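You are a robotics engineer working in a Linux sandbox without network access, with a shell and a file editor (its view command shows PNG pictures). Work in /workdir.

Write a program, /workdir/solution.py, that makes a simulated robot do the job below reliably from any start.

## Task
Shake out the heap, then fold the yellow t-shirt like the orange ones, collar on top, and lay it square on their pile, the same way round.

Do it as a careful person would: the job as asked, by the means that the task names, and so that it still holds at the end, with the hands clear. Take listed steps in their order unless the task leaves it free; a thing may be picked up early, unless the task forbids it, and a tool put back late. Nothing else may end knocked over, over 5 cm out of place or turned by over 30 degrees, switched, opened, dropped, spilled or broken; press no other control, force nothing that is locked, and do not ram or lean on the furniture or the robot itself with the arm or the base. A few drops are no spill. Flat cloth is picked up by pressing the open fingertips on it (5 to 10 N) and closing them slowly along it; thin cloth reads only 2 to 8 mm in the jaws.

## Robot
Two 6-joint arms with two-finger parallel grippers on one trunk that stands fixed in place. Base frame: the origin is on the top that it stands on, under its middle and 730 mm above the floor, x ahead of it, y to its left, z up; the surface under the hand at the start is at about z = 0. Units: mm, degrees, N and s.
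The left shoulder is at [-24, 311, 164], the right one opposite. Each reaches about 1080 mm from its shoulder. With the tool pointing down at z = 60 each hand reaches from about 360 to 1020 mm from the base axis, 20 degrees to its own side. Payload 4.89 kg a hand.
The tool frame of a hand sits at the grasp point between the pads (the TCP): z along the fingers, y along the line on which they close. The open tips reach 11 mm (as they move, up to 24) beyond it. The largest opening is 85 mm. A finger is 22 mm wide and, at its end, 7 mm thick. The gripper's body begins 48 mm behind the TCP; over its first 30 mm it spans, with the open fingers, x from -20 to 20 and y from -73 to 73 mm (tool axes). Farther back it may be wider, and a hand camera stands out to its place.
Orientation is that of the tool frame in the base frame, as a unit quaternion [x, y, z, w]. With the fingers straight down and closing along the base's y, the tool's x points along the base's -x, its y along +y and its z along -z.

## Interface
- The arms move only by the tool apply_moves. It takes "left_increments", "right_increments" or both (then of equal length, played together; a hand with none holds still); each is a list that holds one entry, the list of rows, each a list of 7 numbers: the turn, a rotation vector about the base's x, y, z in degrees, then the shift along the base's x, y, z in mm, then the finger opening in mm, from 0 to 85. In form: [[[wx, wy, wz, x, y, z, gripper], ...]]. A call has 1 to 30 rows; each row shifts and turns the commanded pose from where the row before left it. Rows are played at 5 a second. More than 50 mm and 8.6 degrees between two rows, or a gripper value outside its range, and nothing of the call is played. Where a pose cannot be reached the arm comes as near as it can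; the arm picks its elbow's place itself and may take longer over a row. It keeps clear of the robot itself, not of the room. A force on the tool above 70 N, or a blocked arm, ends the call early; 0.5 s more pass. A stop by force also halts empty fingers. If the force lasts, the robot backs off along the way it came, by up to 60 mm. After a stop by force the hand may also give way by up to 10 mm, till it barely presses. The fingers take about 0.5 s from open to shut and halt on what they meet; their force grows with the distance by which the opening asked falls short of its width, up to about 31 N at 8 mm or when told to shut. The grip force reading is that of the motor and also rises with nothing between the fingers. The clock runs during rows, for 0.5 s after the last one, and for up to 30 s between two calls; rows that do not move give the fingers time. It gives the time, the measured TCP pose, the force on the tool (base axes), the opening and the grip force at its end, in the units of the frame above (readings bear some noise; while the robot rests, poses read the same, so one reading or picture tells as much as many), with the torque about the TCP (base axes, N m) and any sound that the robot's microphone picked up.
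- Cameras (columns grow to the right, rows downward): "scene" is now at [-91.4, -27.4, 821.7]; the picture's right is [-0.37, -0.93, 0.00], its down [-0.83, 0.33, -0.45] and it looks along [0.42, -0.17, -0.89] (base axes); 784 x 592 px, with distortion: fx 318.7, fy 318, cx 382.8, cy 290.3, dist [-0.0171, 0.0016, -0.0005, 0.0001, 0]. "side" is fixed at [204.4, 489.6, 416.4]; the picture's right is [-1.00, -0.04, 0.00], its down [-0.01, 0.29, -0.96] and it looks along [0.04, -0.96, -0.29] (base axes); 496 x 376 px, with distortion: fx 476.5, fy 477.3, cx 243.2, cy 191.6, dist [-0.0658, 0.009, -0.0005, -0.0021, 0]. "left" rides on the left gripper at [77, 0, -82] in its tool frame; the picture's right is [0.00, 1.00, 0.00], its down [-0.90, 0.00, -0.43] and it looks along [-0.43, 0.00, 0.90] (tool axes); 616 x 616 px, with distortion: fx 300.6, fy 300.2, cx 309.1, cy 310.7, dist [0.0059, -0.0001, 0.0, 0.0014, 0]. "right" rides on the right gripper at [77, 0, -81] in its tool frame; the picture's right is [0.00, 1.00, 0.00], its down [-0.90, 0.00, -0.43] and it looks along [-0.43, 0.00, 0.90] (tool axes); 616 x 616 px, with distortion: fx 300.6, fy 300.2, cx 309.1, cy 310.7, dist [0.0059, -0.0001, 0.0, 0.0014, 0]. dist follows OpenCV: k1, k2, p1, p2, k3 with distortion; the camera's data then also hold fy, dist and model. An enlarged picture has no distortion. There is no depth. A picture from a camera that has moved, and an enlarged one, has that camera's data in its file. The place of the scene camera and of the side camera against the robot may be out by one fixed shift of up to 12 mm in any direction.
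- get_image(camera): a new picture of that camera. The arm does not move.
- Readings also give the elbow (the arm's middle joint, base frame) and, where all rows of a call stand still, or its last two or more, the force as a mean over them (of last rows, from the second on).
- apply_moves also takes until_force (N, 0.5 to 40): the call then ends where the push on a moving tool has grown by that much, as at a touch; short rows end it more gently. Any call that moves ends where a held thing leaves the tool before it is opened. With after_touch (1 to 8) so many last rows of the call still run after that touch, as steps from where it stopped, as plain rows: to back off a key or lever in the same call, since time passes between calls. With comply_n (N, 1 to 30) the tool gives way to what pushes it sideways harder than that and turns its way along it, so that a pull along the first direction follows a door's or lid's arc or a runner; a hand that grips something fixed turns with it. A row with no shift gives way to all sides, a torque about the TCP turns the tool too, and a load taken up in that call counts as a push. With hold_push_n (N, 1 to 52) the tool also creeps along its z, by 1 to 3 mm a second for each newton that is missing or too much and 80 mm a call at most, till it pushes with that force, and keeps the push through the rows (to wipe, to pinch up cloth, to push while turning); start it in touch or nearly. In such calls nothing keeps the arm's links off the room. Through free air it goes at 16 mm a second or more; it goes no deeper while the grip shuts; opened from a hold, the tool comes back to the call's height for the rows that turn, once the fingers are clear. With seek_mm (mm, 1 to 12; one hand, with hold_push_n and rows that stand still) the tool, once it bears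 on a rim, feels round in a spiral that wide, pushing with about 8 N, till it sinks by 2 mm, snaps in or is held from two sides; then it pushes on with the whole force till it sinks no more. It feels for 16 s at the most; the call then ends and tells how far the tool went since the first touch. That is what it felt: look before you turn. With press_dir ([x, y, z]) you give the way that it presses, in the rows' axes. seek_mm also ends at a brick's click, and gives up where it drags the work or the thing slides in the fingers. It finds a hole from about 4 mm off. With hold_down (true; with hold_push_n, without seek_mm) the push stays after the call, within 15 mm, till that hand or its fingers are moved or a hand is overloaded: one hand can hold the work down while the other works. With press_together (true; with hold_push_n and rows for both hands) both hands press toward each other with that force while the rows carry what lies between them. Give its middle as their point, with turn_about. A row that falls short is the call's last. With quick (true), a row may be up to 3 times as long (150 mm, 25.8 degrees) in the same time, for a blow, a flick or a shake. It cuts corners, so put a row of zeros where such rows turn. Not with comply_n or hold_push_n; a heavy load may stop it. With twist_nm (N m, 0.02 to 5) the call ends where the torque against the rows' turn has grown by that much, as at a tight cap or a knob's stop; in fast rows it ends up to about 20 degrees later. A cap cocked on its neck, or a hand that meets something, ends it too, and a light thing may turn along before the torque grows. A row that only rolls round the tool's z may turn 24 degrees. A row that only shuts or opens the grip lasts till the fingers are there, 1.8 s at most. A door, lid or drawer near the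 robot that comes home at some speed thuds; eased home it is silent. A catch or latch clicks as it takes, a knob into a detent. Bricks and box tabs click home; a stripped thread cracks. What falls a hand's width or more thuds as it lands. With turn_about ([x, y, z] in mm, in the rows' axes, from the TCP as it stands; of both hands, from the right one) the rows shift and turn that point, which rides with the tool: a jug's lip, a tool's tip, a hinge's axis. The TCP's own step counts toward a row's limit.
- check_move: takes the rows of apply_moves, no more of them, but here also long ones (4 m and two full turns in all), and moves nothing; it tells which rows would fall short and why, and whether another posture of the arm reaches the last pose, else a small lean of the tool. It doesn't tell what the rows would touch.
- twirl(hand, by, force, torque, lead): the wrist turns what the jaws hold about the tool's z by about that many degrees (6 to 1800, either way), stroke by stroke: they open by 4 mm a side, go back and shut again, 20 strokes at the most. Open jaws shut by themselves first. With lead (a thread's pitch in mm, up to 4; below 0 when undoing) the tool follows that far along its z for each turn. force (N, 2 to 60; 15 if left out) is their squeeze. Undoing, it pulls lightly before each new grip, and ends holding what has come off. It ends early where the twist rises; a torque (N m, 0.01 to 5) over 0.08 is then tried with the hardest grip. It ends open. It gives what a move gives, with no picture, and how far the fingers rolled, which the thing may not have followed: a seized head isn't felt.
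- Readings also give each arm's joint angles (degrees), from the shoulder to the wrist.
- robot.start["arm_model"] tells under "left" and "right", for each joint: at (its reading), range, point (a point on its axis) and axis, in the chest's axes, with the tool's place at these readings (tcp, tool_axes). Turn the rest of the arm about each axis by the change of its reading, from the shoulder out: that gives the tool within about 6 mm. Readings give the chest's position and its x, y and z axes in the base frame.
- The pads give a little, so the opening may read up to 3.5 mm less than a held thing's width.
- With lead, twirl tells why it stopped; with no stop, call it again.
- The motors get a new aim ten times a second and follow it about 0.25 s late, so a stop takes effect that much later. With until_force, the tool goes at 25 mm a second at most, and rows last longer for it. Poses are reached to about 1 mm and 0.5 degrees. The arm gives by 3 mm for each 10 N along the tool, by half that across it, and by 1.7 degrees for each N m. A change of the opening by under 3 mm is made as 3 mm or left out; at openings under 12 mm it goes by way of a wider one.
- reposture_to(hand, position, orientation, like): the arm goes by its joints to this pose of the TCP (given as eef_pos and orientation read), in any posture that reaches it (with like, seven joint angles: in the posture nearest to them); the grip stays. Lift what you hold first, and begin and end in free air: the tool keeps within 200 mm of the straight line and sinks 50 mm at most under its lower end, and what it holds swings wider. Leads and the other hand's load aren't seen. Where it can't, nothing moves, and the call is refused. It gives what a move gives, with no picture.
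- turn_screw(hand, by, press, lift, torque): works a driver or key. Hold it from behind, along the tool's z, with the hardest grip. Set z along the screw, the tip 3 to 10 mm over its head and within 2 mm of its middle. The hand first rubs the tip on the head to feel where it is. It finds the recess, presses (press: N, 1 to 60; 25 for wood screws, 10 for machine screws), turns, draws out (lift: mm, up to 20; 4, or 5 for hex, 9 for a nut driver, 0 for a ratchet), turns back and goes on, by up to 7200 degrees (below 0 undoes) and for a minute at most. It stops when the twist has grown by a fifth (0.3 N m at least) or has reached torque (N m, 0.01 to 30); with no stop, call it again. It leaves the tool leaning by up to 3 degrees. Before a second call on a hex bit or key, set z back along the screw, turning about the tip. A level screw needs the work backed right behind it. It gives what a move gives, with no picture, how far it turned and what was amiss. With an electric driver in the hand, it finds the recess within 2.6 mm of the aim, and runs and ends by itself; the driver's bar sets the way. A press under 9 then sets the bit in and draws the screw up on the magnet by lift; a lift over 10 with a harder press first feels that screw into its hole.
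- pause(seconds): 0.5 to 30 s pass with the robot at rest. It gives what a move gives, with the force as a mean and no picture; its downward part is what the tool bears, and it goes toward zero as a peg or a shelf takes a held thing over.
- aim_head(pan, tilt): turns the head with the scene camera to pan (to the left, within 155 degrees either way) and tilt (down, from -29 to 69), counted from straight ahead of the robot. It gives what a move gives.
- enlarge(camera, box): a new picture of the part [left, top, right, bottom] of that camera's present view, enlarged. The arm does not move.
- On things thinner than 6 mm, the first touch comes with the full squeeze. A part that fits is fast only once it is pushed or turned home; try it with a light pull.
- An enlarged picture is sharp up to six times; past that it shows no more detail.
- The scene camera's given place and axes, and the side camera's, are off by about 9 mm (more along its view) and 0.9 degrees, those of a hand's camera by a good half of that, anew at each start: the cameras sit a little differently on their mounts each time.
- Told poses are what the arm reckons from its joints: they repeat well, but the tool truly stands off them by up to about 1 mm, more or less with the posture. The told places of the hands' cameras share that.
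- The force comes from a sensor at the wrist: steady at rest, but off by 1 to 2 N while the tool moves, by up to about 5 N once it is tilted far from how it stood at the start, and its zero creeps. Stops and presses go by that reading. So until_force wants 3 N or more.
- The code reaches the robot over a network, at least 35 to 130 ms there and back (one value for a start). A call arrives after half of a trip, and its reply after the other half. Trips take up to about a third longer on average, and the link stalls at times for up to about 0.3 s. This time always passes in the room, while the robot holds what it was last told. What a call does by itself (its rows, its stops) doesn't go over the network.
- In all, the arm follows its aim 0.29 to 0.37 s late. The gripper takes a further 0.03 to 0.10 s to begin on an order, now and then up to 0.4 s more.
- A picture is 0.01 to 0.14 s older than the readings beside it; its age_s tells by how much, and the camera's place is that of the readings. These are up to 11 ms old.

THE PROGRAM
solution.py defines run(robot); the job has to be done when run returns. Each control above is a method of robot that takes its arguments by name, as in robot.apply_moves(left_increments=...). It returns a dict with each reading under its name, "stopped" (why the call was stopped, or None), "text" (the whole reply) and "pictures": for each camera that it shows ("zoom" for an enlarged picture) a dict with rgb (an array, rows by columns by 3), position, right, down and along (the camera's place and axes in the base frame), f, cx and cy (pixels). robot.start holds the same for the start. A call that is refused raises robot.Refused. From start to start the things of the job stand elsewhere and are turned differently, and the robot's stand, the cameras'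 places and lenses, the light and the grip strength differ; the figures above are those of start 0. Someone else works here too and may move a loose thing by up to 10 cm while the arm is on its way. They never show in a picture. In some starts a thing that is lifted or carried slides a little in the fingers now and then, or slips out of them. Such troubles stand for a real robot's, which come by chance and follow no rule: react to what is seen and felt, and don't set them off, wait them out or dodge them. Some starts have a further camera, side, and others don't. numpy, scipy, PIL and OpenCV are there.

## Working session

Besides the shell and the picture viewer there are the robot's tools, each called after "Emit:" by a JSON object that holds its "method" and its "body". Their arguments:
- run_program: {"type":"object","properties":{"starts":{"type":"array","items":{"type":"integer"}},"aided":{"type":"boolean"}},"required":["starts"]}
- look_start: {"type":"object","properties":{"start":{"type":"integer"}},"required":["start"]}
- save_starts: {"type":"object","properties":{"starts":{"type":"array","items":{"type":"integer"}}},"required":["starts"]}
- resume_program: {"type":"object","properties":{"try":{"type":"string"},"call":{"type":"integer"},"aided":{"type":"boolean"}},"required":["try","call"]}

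Start 0 reads:
clock: 0.0
left_eef_pos: [388.5, -2.0, 356.3]
left_orientation: [0.0, 1.0, 0.0, 0.0]
left_force: [0.0, 0.0, 0.0]
left_moment: [0.0, 0.0, 0.0]
left_finger_gap: 85.1
left_grasp_force: 0.1
left_joint angles: [37.6, 3.5, 0.0, 85.1, 88.5, 90.0, 37.6]
left_elbow: [76.2, 399.1, 588.1]
right_eef_pos: [381.1, -411.3, 331.1]
right_orientation: [-0.001, 1.0, 0.001, -0.001]
right_force: [0.0, 0.0, 0.0]
right_moment: [0.0, 0.0, 0.0]
right_finger_gap: 85.1
right_grasp_force: 0.1
right_joint angles: [-23.2, -27.9, 0.0, 113.0, 85.0, 90.0, -23.2]
right_elbow: [-119.9, -334.9, 540.1]
chest position: [-0.1, 0.1, 164.0]
chest axes: [[1.0, 0.0004, 0.0], [-0.0004, 1.0, 0.0], [0.0, 0.0, 1.0]]
head pan, tilt: [-21.8, 63.3]
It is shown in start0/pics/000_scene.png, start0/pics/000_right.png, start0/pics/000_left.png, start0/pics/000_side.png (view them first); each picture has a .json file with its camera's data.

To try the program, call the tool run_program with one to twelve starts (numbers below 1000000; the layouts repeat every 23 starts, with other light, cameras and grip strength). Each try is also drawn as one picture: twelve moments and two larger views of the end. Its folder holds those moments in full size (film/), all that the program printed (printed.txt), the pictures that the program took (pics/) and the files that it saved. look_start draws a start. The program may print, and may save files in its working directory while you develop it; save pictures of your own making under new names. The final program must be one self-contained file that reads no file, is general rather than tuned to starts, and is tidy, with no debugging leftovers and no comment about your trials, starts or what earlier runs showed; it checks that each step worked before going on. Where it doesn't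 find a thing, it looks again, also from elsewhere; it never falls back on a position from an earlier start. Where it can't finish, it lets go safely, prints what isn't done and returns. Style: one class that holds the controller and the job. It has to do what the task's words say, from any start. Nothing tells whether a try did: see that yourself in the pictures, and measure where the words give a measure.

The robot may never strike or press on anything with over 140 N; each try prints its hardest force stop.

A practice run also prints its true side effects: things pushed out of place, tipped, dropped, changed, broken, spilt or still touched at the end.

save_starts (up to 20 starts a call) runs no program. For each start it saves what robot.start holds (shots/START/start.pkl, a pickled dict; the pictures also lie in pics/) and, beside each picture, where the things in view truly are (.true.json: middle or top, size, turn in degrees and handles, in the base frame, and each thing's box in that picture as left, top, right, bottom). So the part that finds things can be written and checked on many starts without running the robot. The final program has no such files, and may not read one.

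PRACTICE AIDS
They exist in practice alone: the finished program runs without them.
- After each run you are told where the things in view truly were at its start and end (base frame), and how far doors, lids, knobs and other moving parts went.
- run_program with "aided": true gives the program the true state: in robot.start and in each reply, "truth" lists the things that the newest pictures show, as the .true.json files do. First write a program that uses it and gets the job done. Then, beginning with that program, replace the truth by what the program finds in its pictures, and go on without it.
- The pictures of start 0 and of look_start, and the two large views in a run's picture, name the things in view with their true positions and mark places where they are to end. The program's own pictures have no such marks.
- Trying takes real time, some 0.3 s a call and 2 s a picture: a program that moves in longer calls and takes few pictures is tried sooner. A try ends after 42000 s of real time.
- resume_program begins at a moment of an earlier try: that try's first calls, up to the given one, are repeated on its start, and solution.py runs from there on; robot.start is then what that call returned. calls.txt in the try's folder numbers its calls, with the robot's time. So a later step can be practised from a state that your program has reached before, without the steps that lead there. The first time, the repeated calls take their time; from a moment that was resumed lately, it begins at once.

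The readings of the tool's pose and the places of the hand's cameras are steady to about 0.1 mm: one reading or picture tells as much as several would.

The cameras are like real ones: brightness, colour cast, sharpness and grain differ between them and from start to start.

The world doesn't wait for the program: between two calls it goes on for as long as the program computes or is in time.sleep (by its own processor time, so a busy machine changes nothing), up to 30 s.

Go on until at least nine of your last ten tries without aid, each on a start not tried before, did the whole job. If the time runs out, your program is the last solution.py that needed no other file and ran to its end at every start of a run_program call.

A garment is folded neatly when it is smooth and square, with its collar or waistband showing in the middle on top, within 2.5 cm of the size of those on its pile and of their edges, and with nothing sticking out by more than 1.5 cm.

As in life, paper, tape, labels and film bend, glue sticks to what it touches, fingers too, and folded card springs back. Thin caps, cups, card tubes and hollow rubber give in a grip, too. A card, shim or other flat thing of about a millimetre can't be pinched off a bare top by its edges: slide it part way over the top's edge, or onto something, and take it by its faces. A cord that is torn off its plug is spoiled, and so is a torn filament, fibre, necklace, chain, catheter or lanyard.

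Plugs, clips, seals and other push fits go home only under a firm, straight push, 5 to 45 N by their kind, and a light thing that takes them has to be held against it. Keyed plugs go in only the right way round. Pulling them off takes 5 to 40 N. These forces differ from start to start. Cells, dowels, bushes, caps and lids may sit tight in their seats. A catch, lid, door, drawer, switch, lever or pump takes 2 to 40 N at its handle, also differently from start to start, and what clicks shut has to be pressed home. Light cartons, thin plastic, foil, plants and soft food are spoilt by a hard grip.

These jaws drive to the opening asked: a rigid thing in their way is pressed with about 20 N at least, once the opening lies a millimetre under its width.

```bash
cd /workdir; ls -laR . | head -50; cat start0/pics/*.json; nproc; free -g; python3 -c "import numpy, scipy, cv2, PIL; print(numpy.__version__, scipy.__version__, cv2.__version__, PIL.__version__)"; python3 --version
```

```text
.:
total 16
drwxr-xr-x  4 agent agent 4096 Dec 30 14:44 .
drwxr-xr-x 22 root  root  4096 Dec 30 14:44 ..
drwxr-xr-x  2 agent agent 4096 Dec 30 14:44 pics
drwxr-xr-x  3 agent agent 4096 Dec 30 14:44 start0

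./pics:
total 8
drwxr-xr-x 2 agent agent 4096 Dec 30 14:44 .
drwxr-xr-x 4 agent agent 4096 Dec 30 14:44 ..

./start0:
total 12
drwxr-xr-x 3 agent agent 4096 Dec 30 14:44 .
drwxr-xr-x 4 agent agent 4096 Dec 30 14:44 ..
drwxr-xr-x 2 agent agent 4096 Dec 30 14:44 pics

./start0/pics:
total 1832
drwxr-xr-x 2 agent agent   4096 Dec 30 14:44 .
drwxr-xr-x 3 agent agent   4096 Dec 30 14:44 ..
-rw-r--r-- 1 agent agent    266 Jan  1  1970 000_left.json
-rw-r--r-- 1 agent agent 490600 Jan  1  1970 000_left.png
-rw-r--r-- 1 agent agent    264 Jan  1  1970 000_right.json
-rw-r--r-- 1 agent agent 479613 Jan  1  1970 000_right.png
-rw-r--r-- 1 agent agent    275 Jan  1  1970 000_scene.json
-rw-r--r-- 1 agent agent 605097 Jan  1  1970 000_scene.png
-rw-r--r-- 1 agent agent    274 Jan  1  1970 000_side.json
-rw-r--r-- 1 agent agent 268174 Jan  1  1970 000_side.png
{"position": [310.3, -1.2, 437.2], "right": [-0.001, 1.0, -0.0002], "down": [0.9035, 0.0009, 0.4288], "along": [0.4288, 0.0002, -0.9035], "f": 300.6, "cx": 309.1, "cy": 310.7, "fy": 300.2, "dist": [0.0059, -0.0001, 0.0, 0.0014, 0], "model": "radial", "age_s": 0.041}{"position": [305.2, -412.1, 413.4], "right": [-0.001, 1.0, 0.001], "down": [0.904, 0.0005, 0.4277], "along": [0.4277, 0.0013, -0.904], "f": 300.6, "cx": 309.1, "cy": 310.7, "fy": 300.2, "dist": [0.0059, -0.0001, 0.0, 0.0014, 0], "model": "radial", "age_s": 0.041}{"position": [-91.4, -27.4, 821.7], "right": [-0.3707, -0.9288, 0.0], "down": [-0.8297, 0.3312, -0.4493], "along": [0.4173, -0.1666, -0.8934], "f": 318.7, "cx": 382.8, "cy": 290.3, "fy": 318.0, "dist": [-0.0171, 0.0016, -0.0005, 0.0001, 0], "model": "radial", "age_s": 0.036}{"position": [204.4, 489.6, 416.4], "right": [-0.9992, -0.0411, 0.0], "down": [-0.012, 0.2929, -0.9561], "along": [0.0393, -0.9553, -0.2931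], "f": 476.5, "cx": 243.2, "cy": 191.6, "fy": 477.3, "dist": [-0.0658, 0.009, -0.0005, -0.0021, 0], "model": "radial", "age_s": 0.044}2
               total        used        free      shared  buff/cache   available
Mem:               3           0           3           0           0           3
Swap:              0           0           0
2.3.5 1.16.1 4.12.0 12.3.0
Python 3.13.15
```

View /workdir/start0/pics/000_scene.png

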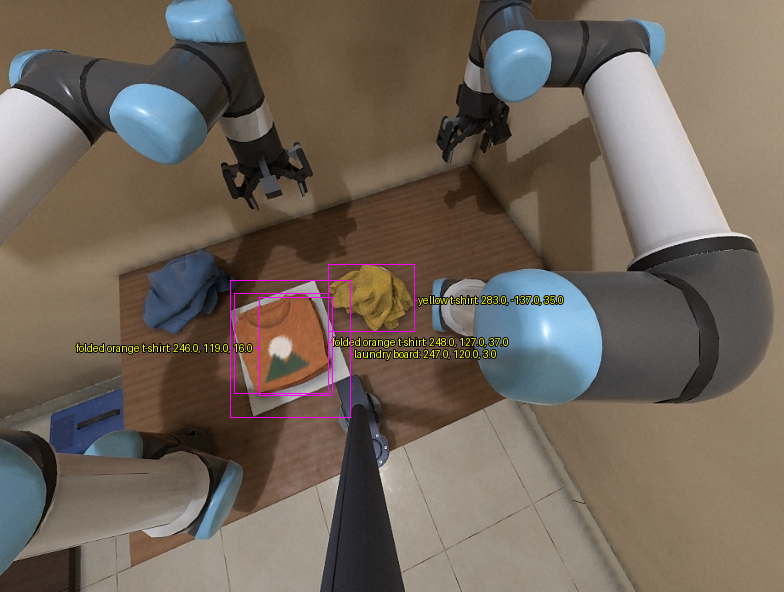

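View /workdir/start0/pics/000_right.png

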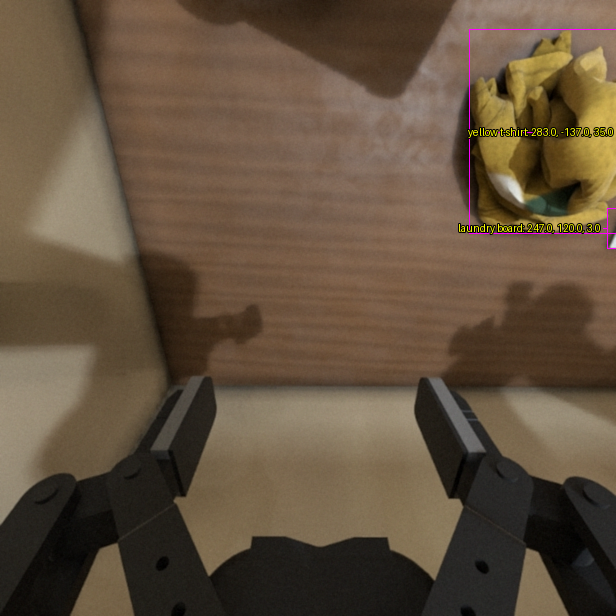

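View /workdir/start0/pics/000_left.png

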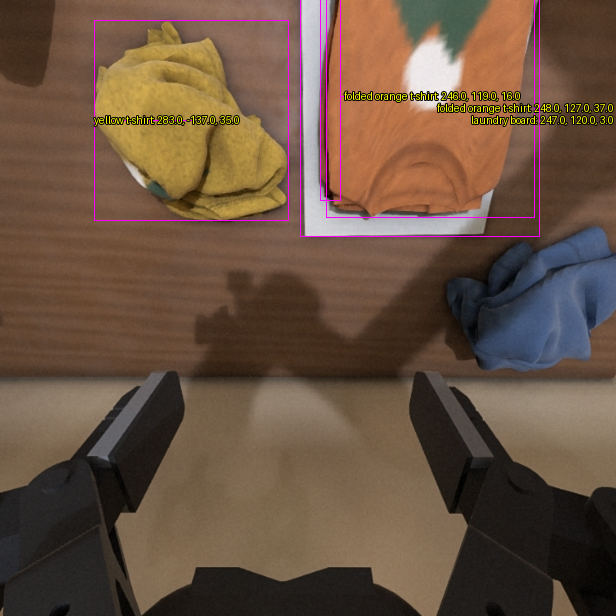

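View /workdir/start0/pics/000_side.png

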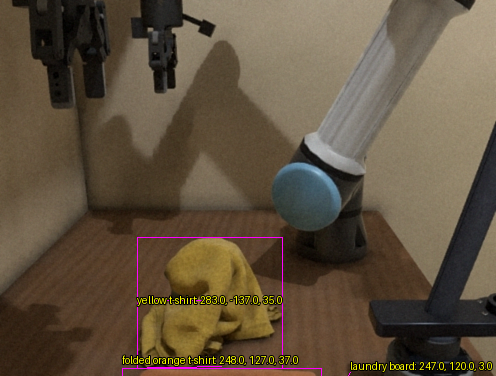

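Emit:
{"method": "save_starts", "body": {"starts": [0,1,2,3,4,5,6,7,8,9,10,11,12,13,14,15,16,17,18,19]}}

```text
shots/0: start.pkl, pics/000_scene.true.json, pics/000_right.true.json, pics/000_left.true.json, pics/000_side.true.json
shots/1: start.pkl, pics/000_scene.true.json, pics/000_right.true.json, pics/000_left.true.json, pics/000_side.true.json
shots/2: start.pkl, pics/000_scene.true.json, pics/000_right.true.json, pics/000_left.true.json, pics/000_side.true.json
shots/3: start.pkl, pics/000_scene.true.json, pics/000_right.true.json, pics/000_left.true.json, pics/000_side.true.json
shots/4: start.pkl, pics/000_scene.true.json, pics/000_right.true.json, pics/000_left.true.json, pics/000_side.true.json
shots/5: start.pkl, pics/000_scene.true.json, pics/000_right.true.json, pics/000_left.true.json, pics/000_side.true.json
shots/6: start.pkl, pics/000_scene.true.json, pics/000_right.true.json, pics/000_left.true.json, pics/000_side.true.json
shots/7: start.pkl, pics/000_scene.true.json, pics/000_right.true.json, pics/000_left.true.json, pics/000_side.true.json
shots/8: start.pkl, pics/000_scene.true.json, pics/000_right.true.json, pics/000_left.true.json, pics/000_side.true.json
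shots/9: start.pkl, pics/000_scene.true.json, pics/000_right.true.json, pics/000_left.true.json, pics/000_side.true.json
shots/10: start.pkl, pics/000_scene.true.json, pics/000_right.true.json, pics/000_left.true.json, pics/000_side.true.json
shots/11: start.pkl, pics/000_scene.true.json, pics/000_right.true.json, pics/000_left.true.json, pics/000_side.true.json
shots/12: start.pkl, pics/000_scene.true.json, pics/000_right.true.json, pics/000_left.true.json, pics/000_side.true.json
shots/13: start.pkl, pics/000_scene.true.json, pics/000_right.true.json, pics/000_left.true.json, pics/000_side.true.json
shots/14: start.pkl, pics/000_scene.true.json, pics/000_right.true.json, pics/000_left.true.json, pics/000_side.true.json
shots/15: start.pkl, pics/000_scene.true.json, pics/000_right.true.json, pics/000_left.true.json, pics/000_side.true.json
shots/16: start.pkl, pics/000_scene.true.json, pics/000_right.true.json, pics/000_left.true.json, pics/000_side.true.json
shots/17: start.pkl, pics/000_scene.true.json, pics/000_right.true.json, pics/000_left.true.json, pics/000_side.true.json
shots/18: start.pkl, pics/000_scene.true.json, pics/000_right.true.json, pics/000_left.true.json, pics/000_side.true.json
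shots/19: start.pkl, pics/000_scene.true.json, pics/000_right.true.json, pics/000_left.true.json, pics/000_side.true.json
```

Emit:
{"method": "look_start", "body": {"start": 1}}

```text
clock: 0.0
left_eef_pos: [387.7, -21.8, 312.5]
left_orientation: [-0.001, 1.0, -0.001, 0.0]
left_force: [0.0, 0.0, 0.0]
left_moment: [0.0, 0.0, 0.0]
left_finger_gap: 85.3
left_grasp_force: 0.1
left_joint angles: [39.4, 5.8, 0.0, 89.0, 94.8, 90.0, 39.4]
left_elbow: [88.2, 387.9, 587.1]
right_eef_pos: [350.8, -437.8, 315.6]
right_orientation: [-0.001, 1.0, 0.0, 0.0]
right_force: [0.0, 0.0, 0.0]
right_moment: [0.0, 0.0, 0.0]
right_finger_gap: 85.3
right_grasp_force: 0.0
right_joint angles: [-30.9, -33.0, 0.0, 117.6, 84.5, 90.0, -31.0]
right_elbow: [-135.1, -295.1, 520.0]
chest position: [0.2, -0.1, 163.9]
chest axes: [[1.0, 0.0004, 0.0], [-0.0004, 1.0, 0.0], [0.0, 0.0, 1.0]]
head pan, tilt: [-22.6, 70.4]
pictures: runs/002_start1/pics/000_scene.png, runs/002_start1/pics/000_right.png, runs/002_start1/pics/000_left.png, runs/002_start1/pics/000_side.png
```

Emit:
{"method": "save_starts", "body": {"starts": [20,21,22,23,24,25]}}

```text
shots/20: start.pkl, pics/000_scene.true.json, pics/000_right.true.json, pics/000_left.true.json, pics/000_side.true.json
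shots/21: start.pkl, pics/000_scene.true.json, pics/000_right.true.json, pics/000_left.true.json, pics/000_side.true.json
shots/22: start.pkl, pics/000_scene.true.json, pics/000_right.true.json, pics/000_left.true.json, pics/000_side.true.json
shots/23: start.pkl, pics/000_scene.true.json, pics/000_right.true.json, pics/000_left.true.json, pics/000_side.true.json
shots/24: start.pkl, pics/000_scene.true.json, pics/000_right.true.json, pics/000_left.true.json, pics/000_side.true.json
shots/25: start.pkl, pics/000_scene.true.json, pics/000_right.true.json, pics/000_left.true.json, pics/000_side.true.json
```

```bash
cd /workdir; cat shots/0/pics/000_scene.true.json; echo; python3 -c "
import pickle
s=pickle.load(open('shots/0/start.pkl','rb'))
for k,v in s.items():
    if k=='pictures':
        for c,p in v.items(): print(c,{a:(b if a!='rgb' else b.shape) for a,b in p.items()})
    else: print(k,':',v)
"; ls -la shots/0/pics runs
```

```text
{"time_s": 0.0, "things": [{"name": "yellow t-shirt", "centre": [283.0, -137.0, 35.0], "corners": [[183.0, -109.0, 6.0], [218.0, -234.0, 10.0], [368.0, -175.0, 10.0], [351.0, -28.0, 4.0]], "top_z": 128.0, "own_corners": [[288.0, -56.0, 2.0], [306.0, -132.0, 1.0], [185.0, -153.0, 1.0], [356.0, -76.0, 3.0]], "lies_open": 0.17, "neck": [230.0, -228.0, 2.0], "box": [328, 264, 414, 331]}, {"name": "folded orange t-shirt", "centre": [248.0, 127.0, 37.0], "size": [215.0, 244.0, 21.0], "yaw": -88.0, "tilt": 0, "foot_top_z": [27.0, 47.0], "box": [234, 293, 328, 393]}, {"name": "folded orange t-shirt", "centre": [246.0, 119.0, 16.0], "size": [215.0, 244.0, 21.0], "yaw": -90.0, "tilt": 0, "foot_top_z": [4.0, 28.0], "box": [259, 297, 332, 395]}, {"name": "laundry board", "centre": [247.0, 120.0, 3.0], "size": [250.0, 300.0, 6.0], "yaw": -89.0, "tilt":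 0, "foot_top_z": [0.0, 6.0], "box": [230, 280, 350, 417]}]}
stopped : None
text : clock: 0.0
left_eef_pos: [388.5, -2.0, 356.3]
left_orientation: [0.0, 1.0, 0.0, 0.0]
left_force: [0.0, 0.0, 0.0]
left_moment: [0.0, 0.0, 0.0]
left_finger_gap: 85.1
left_grasp_force: 0.1
left_joint angles: [37.6, 3.5, 0.0, 85.1, 88.5, 90.0, 37.6]
left_elbow: [76.2, 399.1, 588.1]
right_eef_pos: [381.1, -411.3, 331.1]
right_orientation: [-0.001, 1.0, 0.001, -0.001]
right_force: [0.0, 0.0, 0.0]
right_moment: [0.0, 0.0, 0.0]
right_finger_gap: 85.1
right_grasp_force: 0.1
right_joint angles: [-23.2, -27.9, 0.0, 113.0, 85.0, 90.0, -23.2]
right_elbow: [-119.9, -334.9, 540.1]
chest position: [-0.1, 0.1, 164.0]
chest axes: [[1.0, 0.0004, 0.0], [-0.0004, 1.0, 0.0], [0.0, 0.0, 1.0]]
head pan, tilt: [-21.8, 63.3]
clock : 0.0
left_eef_pos : [388.5, -2.0, 356.3]
left_orientation : [0.0, 1.0, 0.0, 0.0]
left_force : [0.0, 0.0, 0.0]
left_moment : [0.0, 0.0, 0.0]
left_finger_gap : 85.1
left_grasp_force : 0.1
left_joint angles : [37.6, 3.5, 0.0, 85.1, 88.5, 90.0, 37.6]
left_elbow : [76.2, 399.1, 588.1]
right_eef_pos : [381.1, -411.3, 331.1]
right_orientation : [-0.001, 1.0, 0.001, -0.001]
right_force : [0.0, 0.0, 0.0]
right_moment : [0.0, 0.0, 0.0]
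right_finger_gap : 85.1
right_grasp_force : 0.1
right_joint angles : [-23.2, -27.9, 0.0, 113.0, 85.0, 90.0, -23.2]
right_elbow : [-119.9, -334.9, 540.1]
chest position : [-0.1, 0.1, 164.0]
chest axes : [[1.0, 0.0004, 0.0], [-0.0004, 1.0, 0.0], [0.0, 0.0, 1.0]]
head pan, tilt : [-21.8, 63.3]
scene {'position': array([-91.4, -27.4, 821.7]), 'right': array([-0.3707, -0.9288,  0.    ]), 'down': array([-0.8297,  0.3312, -0.4493]), 'along': array([ 0.4173, -0.1666, -0.8934]), 'f': 318.7, 'cx': 382.8, 'cy': 290.3, 'fy': 318.0, 'dist': array([-0.0171,  0.0016, -0.0005,  0.0001,  0.    ]), 'model': 'radial', 'age_s': 0.036, 'rgb': (592, 784, 3)}
right {'position': array([ 305.2, -412.1,  413.4]), 'right': array([-0.001,  1.   ,  0.001]), 'down': array([9.040e-01, 5.000e-04, 4.277e-01]), 'along': array([ 0.4277,  0.0013, -0.904 ]), 'f': 300.6, 'cx': 309.1, 'cy': 310.7, 'fy': 300.2, 'dist': array([ 0.0059, -0.0001,  0.    ,  0.0014,  0.    ]), 'model': 'radial', 'age_s': 0.041, 'rgb': (616, 616, 3)}
left {'position': array([310.3,  -1.2, 437.2]), 'right': array([-1.e-03,  1.e+00, -2.e-04]), 'down': array([9.035e-01, 9.000e-04, 4.288e-01]), 'along': array([ 4.288e-01,  2.000e-04, -9.035e-01]), 'f': 300.6, 'cx': 309.1, 'cy': 310.7, 'fy': 300.2, 'dist': array([ 0.0059, -0.0001,  0.    ,  0.0014,  0.    ]), 'model': 'radial', 'age_s': 0.041, 'rgb': (616, 616, 3)}
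side {'position': array([204.4, 489.6, 416.4]), 'right': array([-0.9992, -0.0411,  0.    ]), 'down': array([-0.012 ,  0.2929, -0.9561]), 'along': array([ 0.0393, -0.9553, -0.2931]), 'f': 476.5, 'cx': 243.2, 'cy': 191.6, 'fy': 477.3, 'dist': array([-0.0658,  0.009 , -0.0005, -0.0021,  0.    ]), 'model': 'radial', 'age_s': 0.044, 'rgb': (376, 496, 3)}
arm_model : {'left': {'at': [37.58, 3.48, 0.0, 85.05, 88.53, 89.99, 37.59], 'range': [[-170.0, 170.0], [-95.0, 112.0], [0.0, 0.0], [2.0, 164.0], [-66.0, 273.0], [-170.0, 170.0], [-175.0, 175.0]], 'point': [[60.0, 420.0, 0.0], [-24.2, 310.6, 0.0], [-24.2, 310.6, 0.0], [76.1, 398.7, 424.3], [386.7, 159.8, 434.3], [309.3, 59.1, 434.3], [388.5, -1.9, 334.3]], 'axis': [[0.0, 0.0, -1.0], [0.6099, 0.7925, 0.0], [0.0, 0.0, 0.0], [0.6099, 0.7925, 0.0], [-0.6099, -0.7925, 0.0], [0.7925, -0.6099, 0.0], [0.0002, 0.0001, 1.0]], 'slides': [False, False, False, False, False, False, False], 'tcp': [388.5, -1.9, 192.3], 'tool_axes': [[-1.0, -0.0003, 0.0002], [-0.0003, 1.0, -0.0001], [-0.0002, -0.0001, -1.0]]}, 'right': {'at': [-23.18, -27.88, 0.0, 112.98, 85.02, 89.97, -23.21], 'range': [[-170.0, 170.0], [-95.0, 112.0], [0.0, 0.0], [2.0, 164.0], [-66.0, 273.0], [-170.0, 170.0], [-175.0, 175.0]], 'point': [[60.0, -420.0, 0.0], [114.3, -293.1, 0.0], [114.3, -293.1, 0.0], [-119.9, -335.3, 375.7], [239.1, -489.1, 409.2], [289.1, -372.3, 409.2], [380.9, -411.6, 309.0]], 'axis': [[0.0, 0.0, 1.0], [0.3936, 0.9193, 0.0], [0.0, 0.0, 0.0], [0.3936, 0.9193, 0.0], [-0.3936, -0.9193, 0.0], [-0.9193, 0.3936, 0.0014], [-0.0011, 0.001, -1.0]], 'slides': [False, False, False, False, False, False, False], 'tcp': [380.8, -411.5, 167.0], 'tool_axes': [[-1.0, -0.0005, 0.0011], [-0.0005, 1.0, 0.001], [-0.0011, 0.001, -1.0]]}}
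runs:
total 12
drwxr-xr-x 3 agent agent 4096 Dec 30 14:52 .
drwxr-xr-x 6 agent agent 4096 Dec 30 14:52 ..
drwxr-xr-x 3 agent agent 4096 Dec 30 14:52 002_start1

shots/0/pics:
total 1960
drwxr-xr-x 2 agent agent   4096 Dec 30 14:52 .
drwxr-xr-x 3 agent agent   4096 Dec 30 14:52 ..
-rw-r--r-- 1 agent agent    266 Jan  1  1970 000_left.json
-rw-r--r-- 1 agent agent 523371 Jan  1  1970 000_left.png
-rw-r--r-- 1 agent agent    906 Jan  1  1970 000_left.true.json
-rw-r--r-- 1 agent agent    264 Jan  1  1970 000_right.json
-rw-r--r-- 1 agent agent 516050 Jan  1  1970 000_right.png
-rw-r--r-- 1 agent agent    852 Jan  1  1970 000_right.true.json
-rw-r--r-- 1 agent agent    275 Jan  1  1970 000_scene.json
-rw-r--r-- 1 agent agent 636779 Jan  1  1970 000_scene.png
-rw-r--r-- 1 agent agent    911 Jan  1  1970 000_scene.true.json
-rw-r--r-- 1 agent agent    274 Jan  1  1970 000_side.json
-rw-r--r-- 1 agent agent 284677 Jan  1  1970 000_side.png
-rw-r--r-- 1 agent agent    882 Jan  1  1970 000_side.true.json
```

```bash
cd /workdir; mkdir -p tmp; cat > tmp/mont.py <<'E'
import sys, cv2, numpy as np
def mont(files, out, cols=4, w=480, labels=None):
    ims=[]
    for i,f in enumerate(files):
        im=cv2.imread(f) if isinstance(f,str) else f
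        h=int(im.shape[0]*w/im.shape[1]); im=cv2.resize(im,(w,h),interpolation=cv2.INTER_AREA)
        cv2.putText(im,str(labels[i]) if labels else (f[-28:] if isinstance(f,str) else str(i)),(4,16),0,0.5,(0,255,255),1)
        ims.append(im)
    H=max(i.shape[0] for i in ims)
    ims=[np.pad(i,((0,H-i.shape[0]),(0,0),(0,0))) for i in ims]
    while len(ims)%cols: ims.append(np.zeros_like(ims[0]))
    cv2.imwrite(out,np.vstack([np.hstack(ims[i:i+cols]) for i in range(0,len(ims),cols)]))
if __name__=='__main__':
    mont(sys.argv[4:],sys.argv[1],int(sys.argv[2]),int(sys.argv[3]))
E
python3 tmp/mont.py tmp/m1.png 4 490 $(for i in $(seq 1 12); do echo shots/$i/pics/000_scene.png; done)
python3 tmp/mont.py tmp/m2.png 4 490 $(for i in $(seq 13 24); do echo shots/$i/pics/000_scene.png; done)
python3 - <<'E'
import json,pickle
for i in range(26):
    t=json.load(open(f'shots/{i}/pics/000_scene.true.json'))['things']
    s=pickle.load(open(f'shots/{i}/start.pkl','rb'))
    print(i,list(s['pictures']),s['pictures']['scene']['position'],round(s['pictures']['scene']['f']),s['pictures']['scene']['rgb'].shape,s['pictures']['left']['rgb'].shape,s['pictures']['left']['f'], s['arm_model']['left']['point'][0], s['chest position'])
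    for x in t: print('    ',x['name'],x['centre'],x.get('size'),x.get('yaw'),x.get('foot_top_z'),x.get('top_z'),x.get('lies_open'))
E
```

```text
0 ['scene', 'right', 'left', 'side'] [-91.4 -27.4 821.7] 319 (592, 784, 3) (616, 616, 3) 300.6 [60.0, 420.0, 0.0] [-0.1, 0.1, 164.0]
     yellow t-shirt [283.0, -137.0, 35.0] None None None 128.0 0.17
     folded orange t-shirt [248.0, 127.0, 37.0] [215.0, 244.0, 21.0] -88.0 [27.0, 47.0] None None
     folded orange t-shirt [246.0, 119.0, 16.0] [215.0, 244.0, 21.0] -90.0 [4.0, 28.0] None None
     laundry board [247.0, 120.0, 3.0] [250.0, 300.0, 6.0] -89.0 [0.0, 6.0] None None
1 ['scene', 'right', 'left', 'side'] [-102.7  -23.9  813.2] 352 (592, 784, 3) (616, 616, 3) 300.6 [60.0, 420.0, 0.0] [0.2, -0.1, 163.9]
     yellow t-shirt [113.0, -169.0, 35.0] None None None 128.0 0.17
     blue shorts [352.0, 283.0, 33.0] None None None 123.0 0.18
2 ['scene', 'right', 'left', 'side'] [-95.8 -31.9 819.9] 396 (592, 784, 3) (616, 616, 3) 300.6 [60.0, 420.0, 0.0] [-0.2, -0.0, 164.0]
     yellow t-shirt [263.0, -119.0, 35.0] None None None 128.0 0.17
     folded orange t-shirt [274.0, 109.0, 37.0] [215.0, 244.0, 21.0] -88.0 [27.0, 47.0] None None
     folded orange t-shirt [272.0, 102.0, 16.0] [215.0, 244.0, 21.0] -90.0 [4.0, 28.0] None None
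     laundry board [273.0, 103.0, 3.0] [250.0, 300.0, 6.0] -89.0 [0.0, 6.0] None None
     blue shorts [502.0, 333.0, 33.0] None None None 123.0 0.18
3 ['scene', 'right', 'left', 'side'] [-90.8 -25.2 821.5] 357 (592, 784, 3) (616, 616, 3) 300.6 [60.0, 420.0, 0.0] [0.2, 0.2, 164.1]
     yellow t-shirt [263.0, -119.0, 35.0] None None None 128.0 0.17
     folded orange t-shirt [232.0, 190.0, 37.0] [215.0, 244.0, 21.0] -90.0 [27.0, 47.0] None None
     folded orange t-shirt [230.0, 181.0, 16.0] [215.0, 244.0, 21.0] -92.0 [4.0, 28.0] None None
     laundry board [231.0, 183.0, 3.0] [250.0, 300.0, 6.0] -91.0 [0.0, 6.0] None None
4 ['scene', 'right', 'left', 'side'] [-89.2 -24.5 822.4] 380 (592, 784, 3) (616, 616, 3) 300.6 [60.0, 420.0, 0.0] [0.0, 0.2, 164.1]
     yellow t-shirt [113.0, -169.0, 35.0] None None None 128.0 0.17
     blue shorts [352.0, 283.0, 33.0] None None None 123.0 0.18
5 ['scene', 'right', 'left', 'side'] [-88.2 -18.1 821.8] 326 (592, 784, 3) (616, 616, 3) 300.6 [60.0, 420.0, 0.0] [-0.1, 0.0, 164.0]
     yellow t-shirt [283.0, -137.0, 35.0] None None None 128.0 0.17
     folded orange t-shirt [241.0, 142.0, 37.0] [215.0, 244.0, 21.0] -82.0 [27.0, 47.0] None None
     folded orange t-shirt [243.0, 139.0, 16.0] [215.0, 244.0, 21.0] -85.0 [4.0, 28.0] None None
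     laundry board [241.0, 135.0, 3.0] [250.0, 300.0, 6.0] -84.0 [0.0, 6.0] None None
     blue shorts [502.0, 333.0, 33.0] None None None 123.0 0.18
6 ['scene', 'right', 'left', 'side'] [-93.  -29.  820.9] 412 (592, 784, 3) (616, 616, 3) 300.6 [60.0, 420.0, 0.0] [-0.2, -0.2, 163.9]
     yellow t-shirt [283.0, -137.0, 35.0] None None None 128.0 0.17
7 ['scene', 'right', 'left', 'side'] [-82.5  -8.9 825.2] 362 (592, 784, 3) (616, 616, 3) 300.6 [60.0, 420.0, 0.0] [0.1, -0.1, 163.9]
     yellow t-shirt [263.0, -119.0, 35.0] None None None 128.0 0.17
8 ['scene', 'right', 'left', 'side'] [-100.7  -57.2  829.2] 317 (592, 784, 3) (616, 616, 3) 300.6 [60.0, 420.0, 0.0] [-0.1, -0.0, 164.0]
     yellow t-shirt [263.0, -119.0, 35.0] None None None 128.0 0.17
     blue shorts [502.0, 333.0, 33.0] None None None 123.0 0.18
     folded orange t-shirt [230.0, 216.0, 37.0] [215.0, 244.0, 21.0] -94.0 [27.0, 47.0] None None
9 ['scene', 'right', 'left', 'side'] [-85.1  -6.2 822.7] 315 (592, 784, 3) (616, 616, 3) 300.6 [60.0, 420.0, 0.0] [-0.1, 0.0, 163.9]
     yellow t-shirt [283.0, -137.0, 35.0] None None None 128.0 0.17
10 ['scene', 'right', 'left', 'side'] [-88.8 -14.  820.6] 347 (592, 784, 3) (616, 616, 3) 300.6 [60.0, 420.0, 0.0] [-0.0, -0.2, 163.8]
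     yellow t-shirt [283.0, -137.0, 35.0] None None None 128.0 0.17
     folded orange t-shirt [244.0, 128.0, 37.0] [215.0, 244.0, 21.0] -90.0 [27.0, 47.0] None None
     folded orange t-shirt [242.0, 119.0, 16.0] [215.0, 244.0, 21.0] -93.0 [4.0, 28.0] None None
     laundry board [243.0, 121.0, 3.0] [250.0, 300.0, 6.0] -91.0 [0.0, 6.0] None None
     blue shorts [502.0, 333.0, 33.0] None None None 123.0 0.18
11 ['scene', 'right', 'left', 'side'] [-103.9  -59.6  828.6] 319 (592, 784, 3) (616, 616, 3) 300.6 [60.0, 420.0, 0.0] [0.0, 0.0, 164.2]
     yellow t-shirt [233.0, -187.0, 35.0] None None None 128.0 0.17
     blue shorts [452.0, 283.0, 33.0] None None None 123.0 0.18
12 ['scene', 'right', 'left', 'side'] [-88.2 -13.4 821. ] 349 (592, 784, 3) (616, 616, 3) 300.6 [60.0, 420.0, 0.0] [0.2, 0.0, 163.9]
     yellow t-shirt [283.0, -137.0, 35.0] None None None 128.0 0.17
13 ['scene', 'right', 'left', 'side'] [-97.2 -32.8 819.3] 317 (592, 784, 3) (616, 616, 3) 300.6 [60.0, 420.0, 0.0] [0.1, 0.1, 164.0]
     yellow t-shirt [233.0, -87.0, 35.0] None None None 128.0 0.17
14 ['scene', 'right', 'left', 'side'] [-96.  -32.8 820.1] 326 (592, 784, 3) (616, 616, 3) 300.6 [60.0, 420.0, 0.0] [0.2, -0.2, 163.9]
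     yellow t-shirt [283.0, -137.0, 35.0] None None None 128.0 0.17
     folded orange t-shirt [267.0, 136.0, 37.0] [215.0, 244.0, 21.0] -91.0 [27.0, 47.0] None None
     folded orange t-shirt [265.0, 126.0, 16.0] [215.0, 244.0, 21.0] -94.0 [4.0, 28.0] None None
     laundry board [266.0, 130.0, 3.0] [250.0, 300.0, 6.0] -93.0 [0.0, 6.0] None None
15 ['scene', 'right', 'left', 'side'] [-89.  -18.9 821.3] 315 (592, 784, 3) (616, 616, 3) 300.6 [60.0, 420.0, 0.0] [0.2, -0.1, 163.9]
     yellow t-shirt [283.0, -137.0, 35.0] None None None 128.0 0.17
     blue shorts [502.0, 333.0, 33.0] None None None 123.0 0.18
16 ['scene', 'right', 'left', 'side'] [-91.6 -27.8 821.7] 380 (592, 784, 3) (616, 616, 3) 300.6 [60.0, 420.0, 0.0] [0.1, -0.0, 164.1]
     yellow t-shirt [283.0, -137.0, 35.0] None None None 128.0 0.17
     folded orange t-shirt [225.0, 174.0, 37.0] [215.0, 244.0, 21.0] -89.0 [27.0, 47.0] None None
     folded orange t-shirt [222.0, 166.0, 16.0] [215.0, 244.0, 21.0] -92.0 [4.0, 28.0] None None
     laundry board [224.0, 167.0, 3.0] [250.0, 300.0, 6.0] -91.0 [0.0, 6.0] None None
17 ['scene', 'right', 'left', 'side'] [-84.9  -7.7 823. ] 352 (592, 784, 3) (616, 616, 3) 300.6 [60.0, 420.0, 0.0] [0.1, 0.0, 163.9]
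     yellow t-shirt [263.0, -119.0, 35.0] None None None 128.0 0.17
     folded orange t-shirt [236.0, 183.0, 37.0] [215.0, 244.0, 21.0] -96.0 [27.0, 47.0] None None
     folded orange t-shirt [233.0, 170.0, 16.0] [215.0, 244.0, 21.0] -99.0 [4.0, 28.0] None None
     laundry board [234.0, 177.0, 3.0] [250.0, 300.0, 6.0] -97.0 [0.0, 6.0] None None
     blue shorts [502.0, 333.0, 33.0] None None None 123.0 0.18
18 ['scene', 'right', 'left', 'side'] [-91.1 -24.3 821. ] 333 (592, 784, 3) (616, 616, 3) 300.6 [60.0, 420.0, 0.0] [0.1, -0.0, 164.0]
     yellow t-shirt [213.0, -169.0, 35.0] None None None 128.0 0.17
     blue shorts [452.0, 283.0, 33.0] None None None 123.0 0.18
19 ['scene', 'right', 'left', 'side'] [-99.6 -36.7 819.2] 370 (592, 784, 3) (616, 616, 3) 300.6 [60.0, 420.0, 0.0] [-0.0, -0.1, 164.1]
     yellow t-shirt [233.0, -187.0, 35.0] None None None 128.0 0.17
     blue shorts [452.0, 283.0, 33.0] None None None 123.0 0.18
20 ['scene', 'right', 'left', 'side'] [-88.3 -16.2 821.4] 375 (592, 784, 3) (616, 616, 3) 300.6 [60.0, 420.0, 0.0] [0.0, 0.0, 164.0]
     yellow t-shirt [263.0, -119.0, 35.0] None None None 128.0 0.17
     folded orange t-shirt [218.0, 207.0, 37.0] [215.0, 244.0, 21.0] -86.0 [27.0, 47.0] None None
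     folded orange t-shirt [219.0, 201.0, 16.0] [215.0, 244.0, 21.0] -89.0 [4.0, 28.0] None None
     laundry board [217.0, 200.0, 3.0] [250.0, 300.0, 6.0] -87.0 [0.0, 6.0] None None
21 ['scene', 'right', 'left', 'side'] [-92.4  -8.9 817.3] 356 (592, 784, 3) (616, 616, 3) 300.6 [60.0, 420.0, 0.0] [0.1, 0.1, 164.1]
     yellow t-shirt [213.0, -69.0, 35.0] None None None 128.0 0.17
22 ['scene', 'right', 'left', 'side'] [-85.7 -10.7 822.6] 315 (592, 784, 3) (616, 616, 3) 300.6 [60.0, 420.0, 0.0] [-0.0, -0.1, 163.9]
     yellow t-shirt [283.0, -87.0, 35.0] None None None 128.0 0.17
     blue shorts [502.0, 383.0, 33.0] None None None 123.0 0.18
     folded orange t-shirt [219.0, 180.0, 37.0] [215.0, 244.0, 21.0] -81.0 [27.0, 47.0] None None
23 ['scene', 'right', 'left', 'side'] [-93.6 -29.8 820.8] 384 (592, 784, 3) (616, 616, 3) 300.6 [60.0, 420.0, 0.0] [0.0, 0.0, 164.0]
     yellow t-shirt [283.0, -137.0, 35.0] None None None 128.0 0.17
     folded orange t-shirt [248.0, 127.0, 37.0] [215.0, 244.0, 21.0] -88.0 [27.0, 47.0] None None
     folded orange t-shirt [246.0, 119.0, 16.0] [215.0, 244.0, 21.0] -90.0 [4.0, 28.0] None None
     laundry board [247.0, 120.0, 3.0] [250.0, 300.0, 6.0] -89.0 [0.0, 6.0] None None
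     blue shorts [502.0, 333.0, 33.0] None None None 123.0 0.18
24 ['scene', 'right', 'left', 'side'] [-97.3 -33.6 819.4] 364 (592, 784, 3) (616, 616, 3) 300.6 [60.0, 420.0, 0.0] [-0.1, -0.1, 164.1]
     yellow t-shirt [113.0, -169.0, 35.0] None None None 128.0 0.17
     blue shorts [352.0, 283.0, 33.0] None None None 123.0 0.18
25 ['scene', 'right', 'left', 'side'] [-88.5 -17.8 821.5] 344 (592, 784, 3) (616, 616, 3) 300.6 [60.0, 420.0, 0.0] [-0.2, 0.0, 164.0]
     yellow t-shirt [263.0, -119.0, 35.0] None None None 128.0 0.17
     folded orange t-shirt [274.0, 109.0, 37.0] [215.0, 244.0, 21.0] -88.0 [27.0, 47.0] None None
     blue shorts [502.0, 333.0, 33.0] None None None 123.0 0.18
     folded orange t-shirt [272.0, 102.0, 16.0] [215.0, 244.0, 21.0] -90.0 [4.0, 28.0] None None
```

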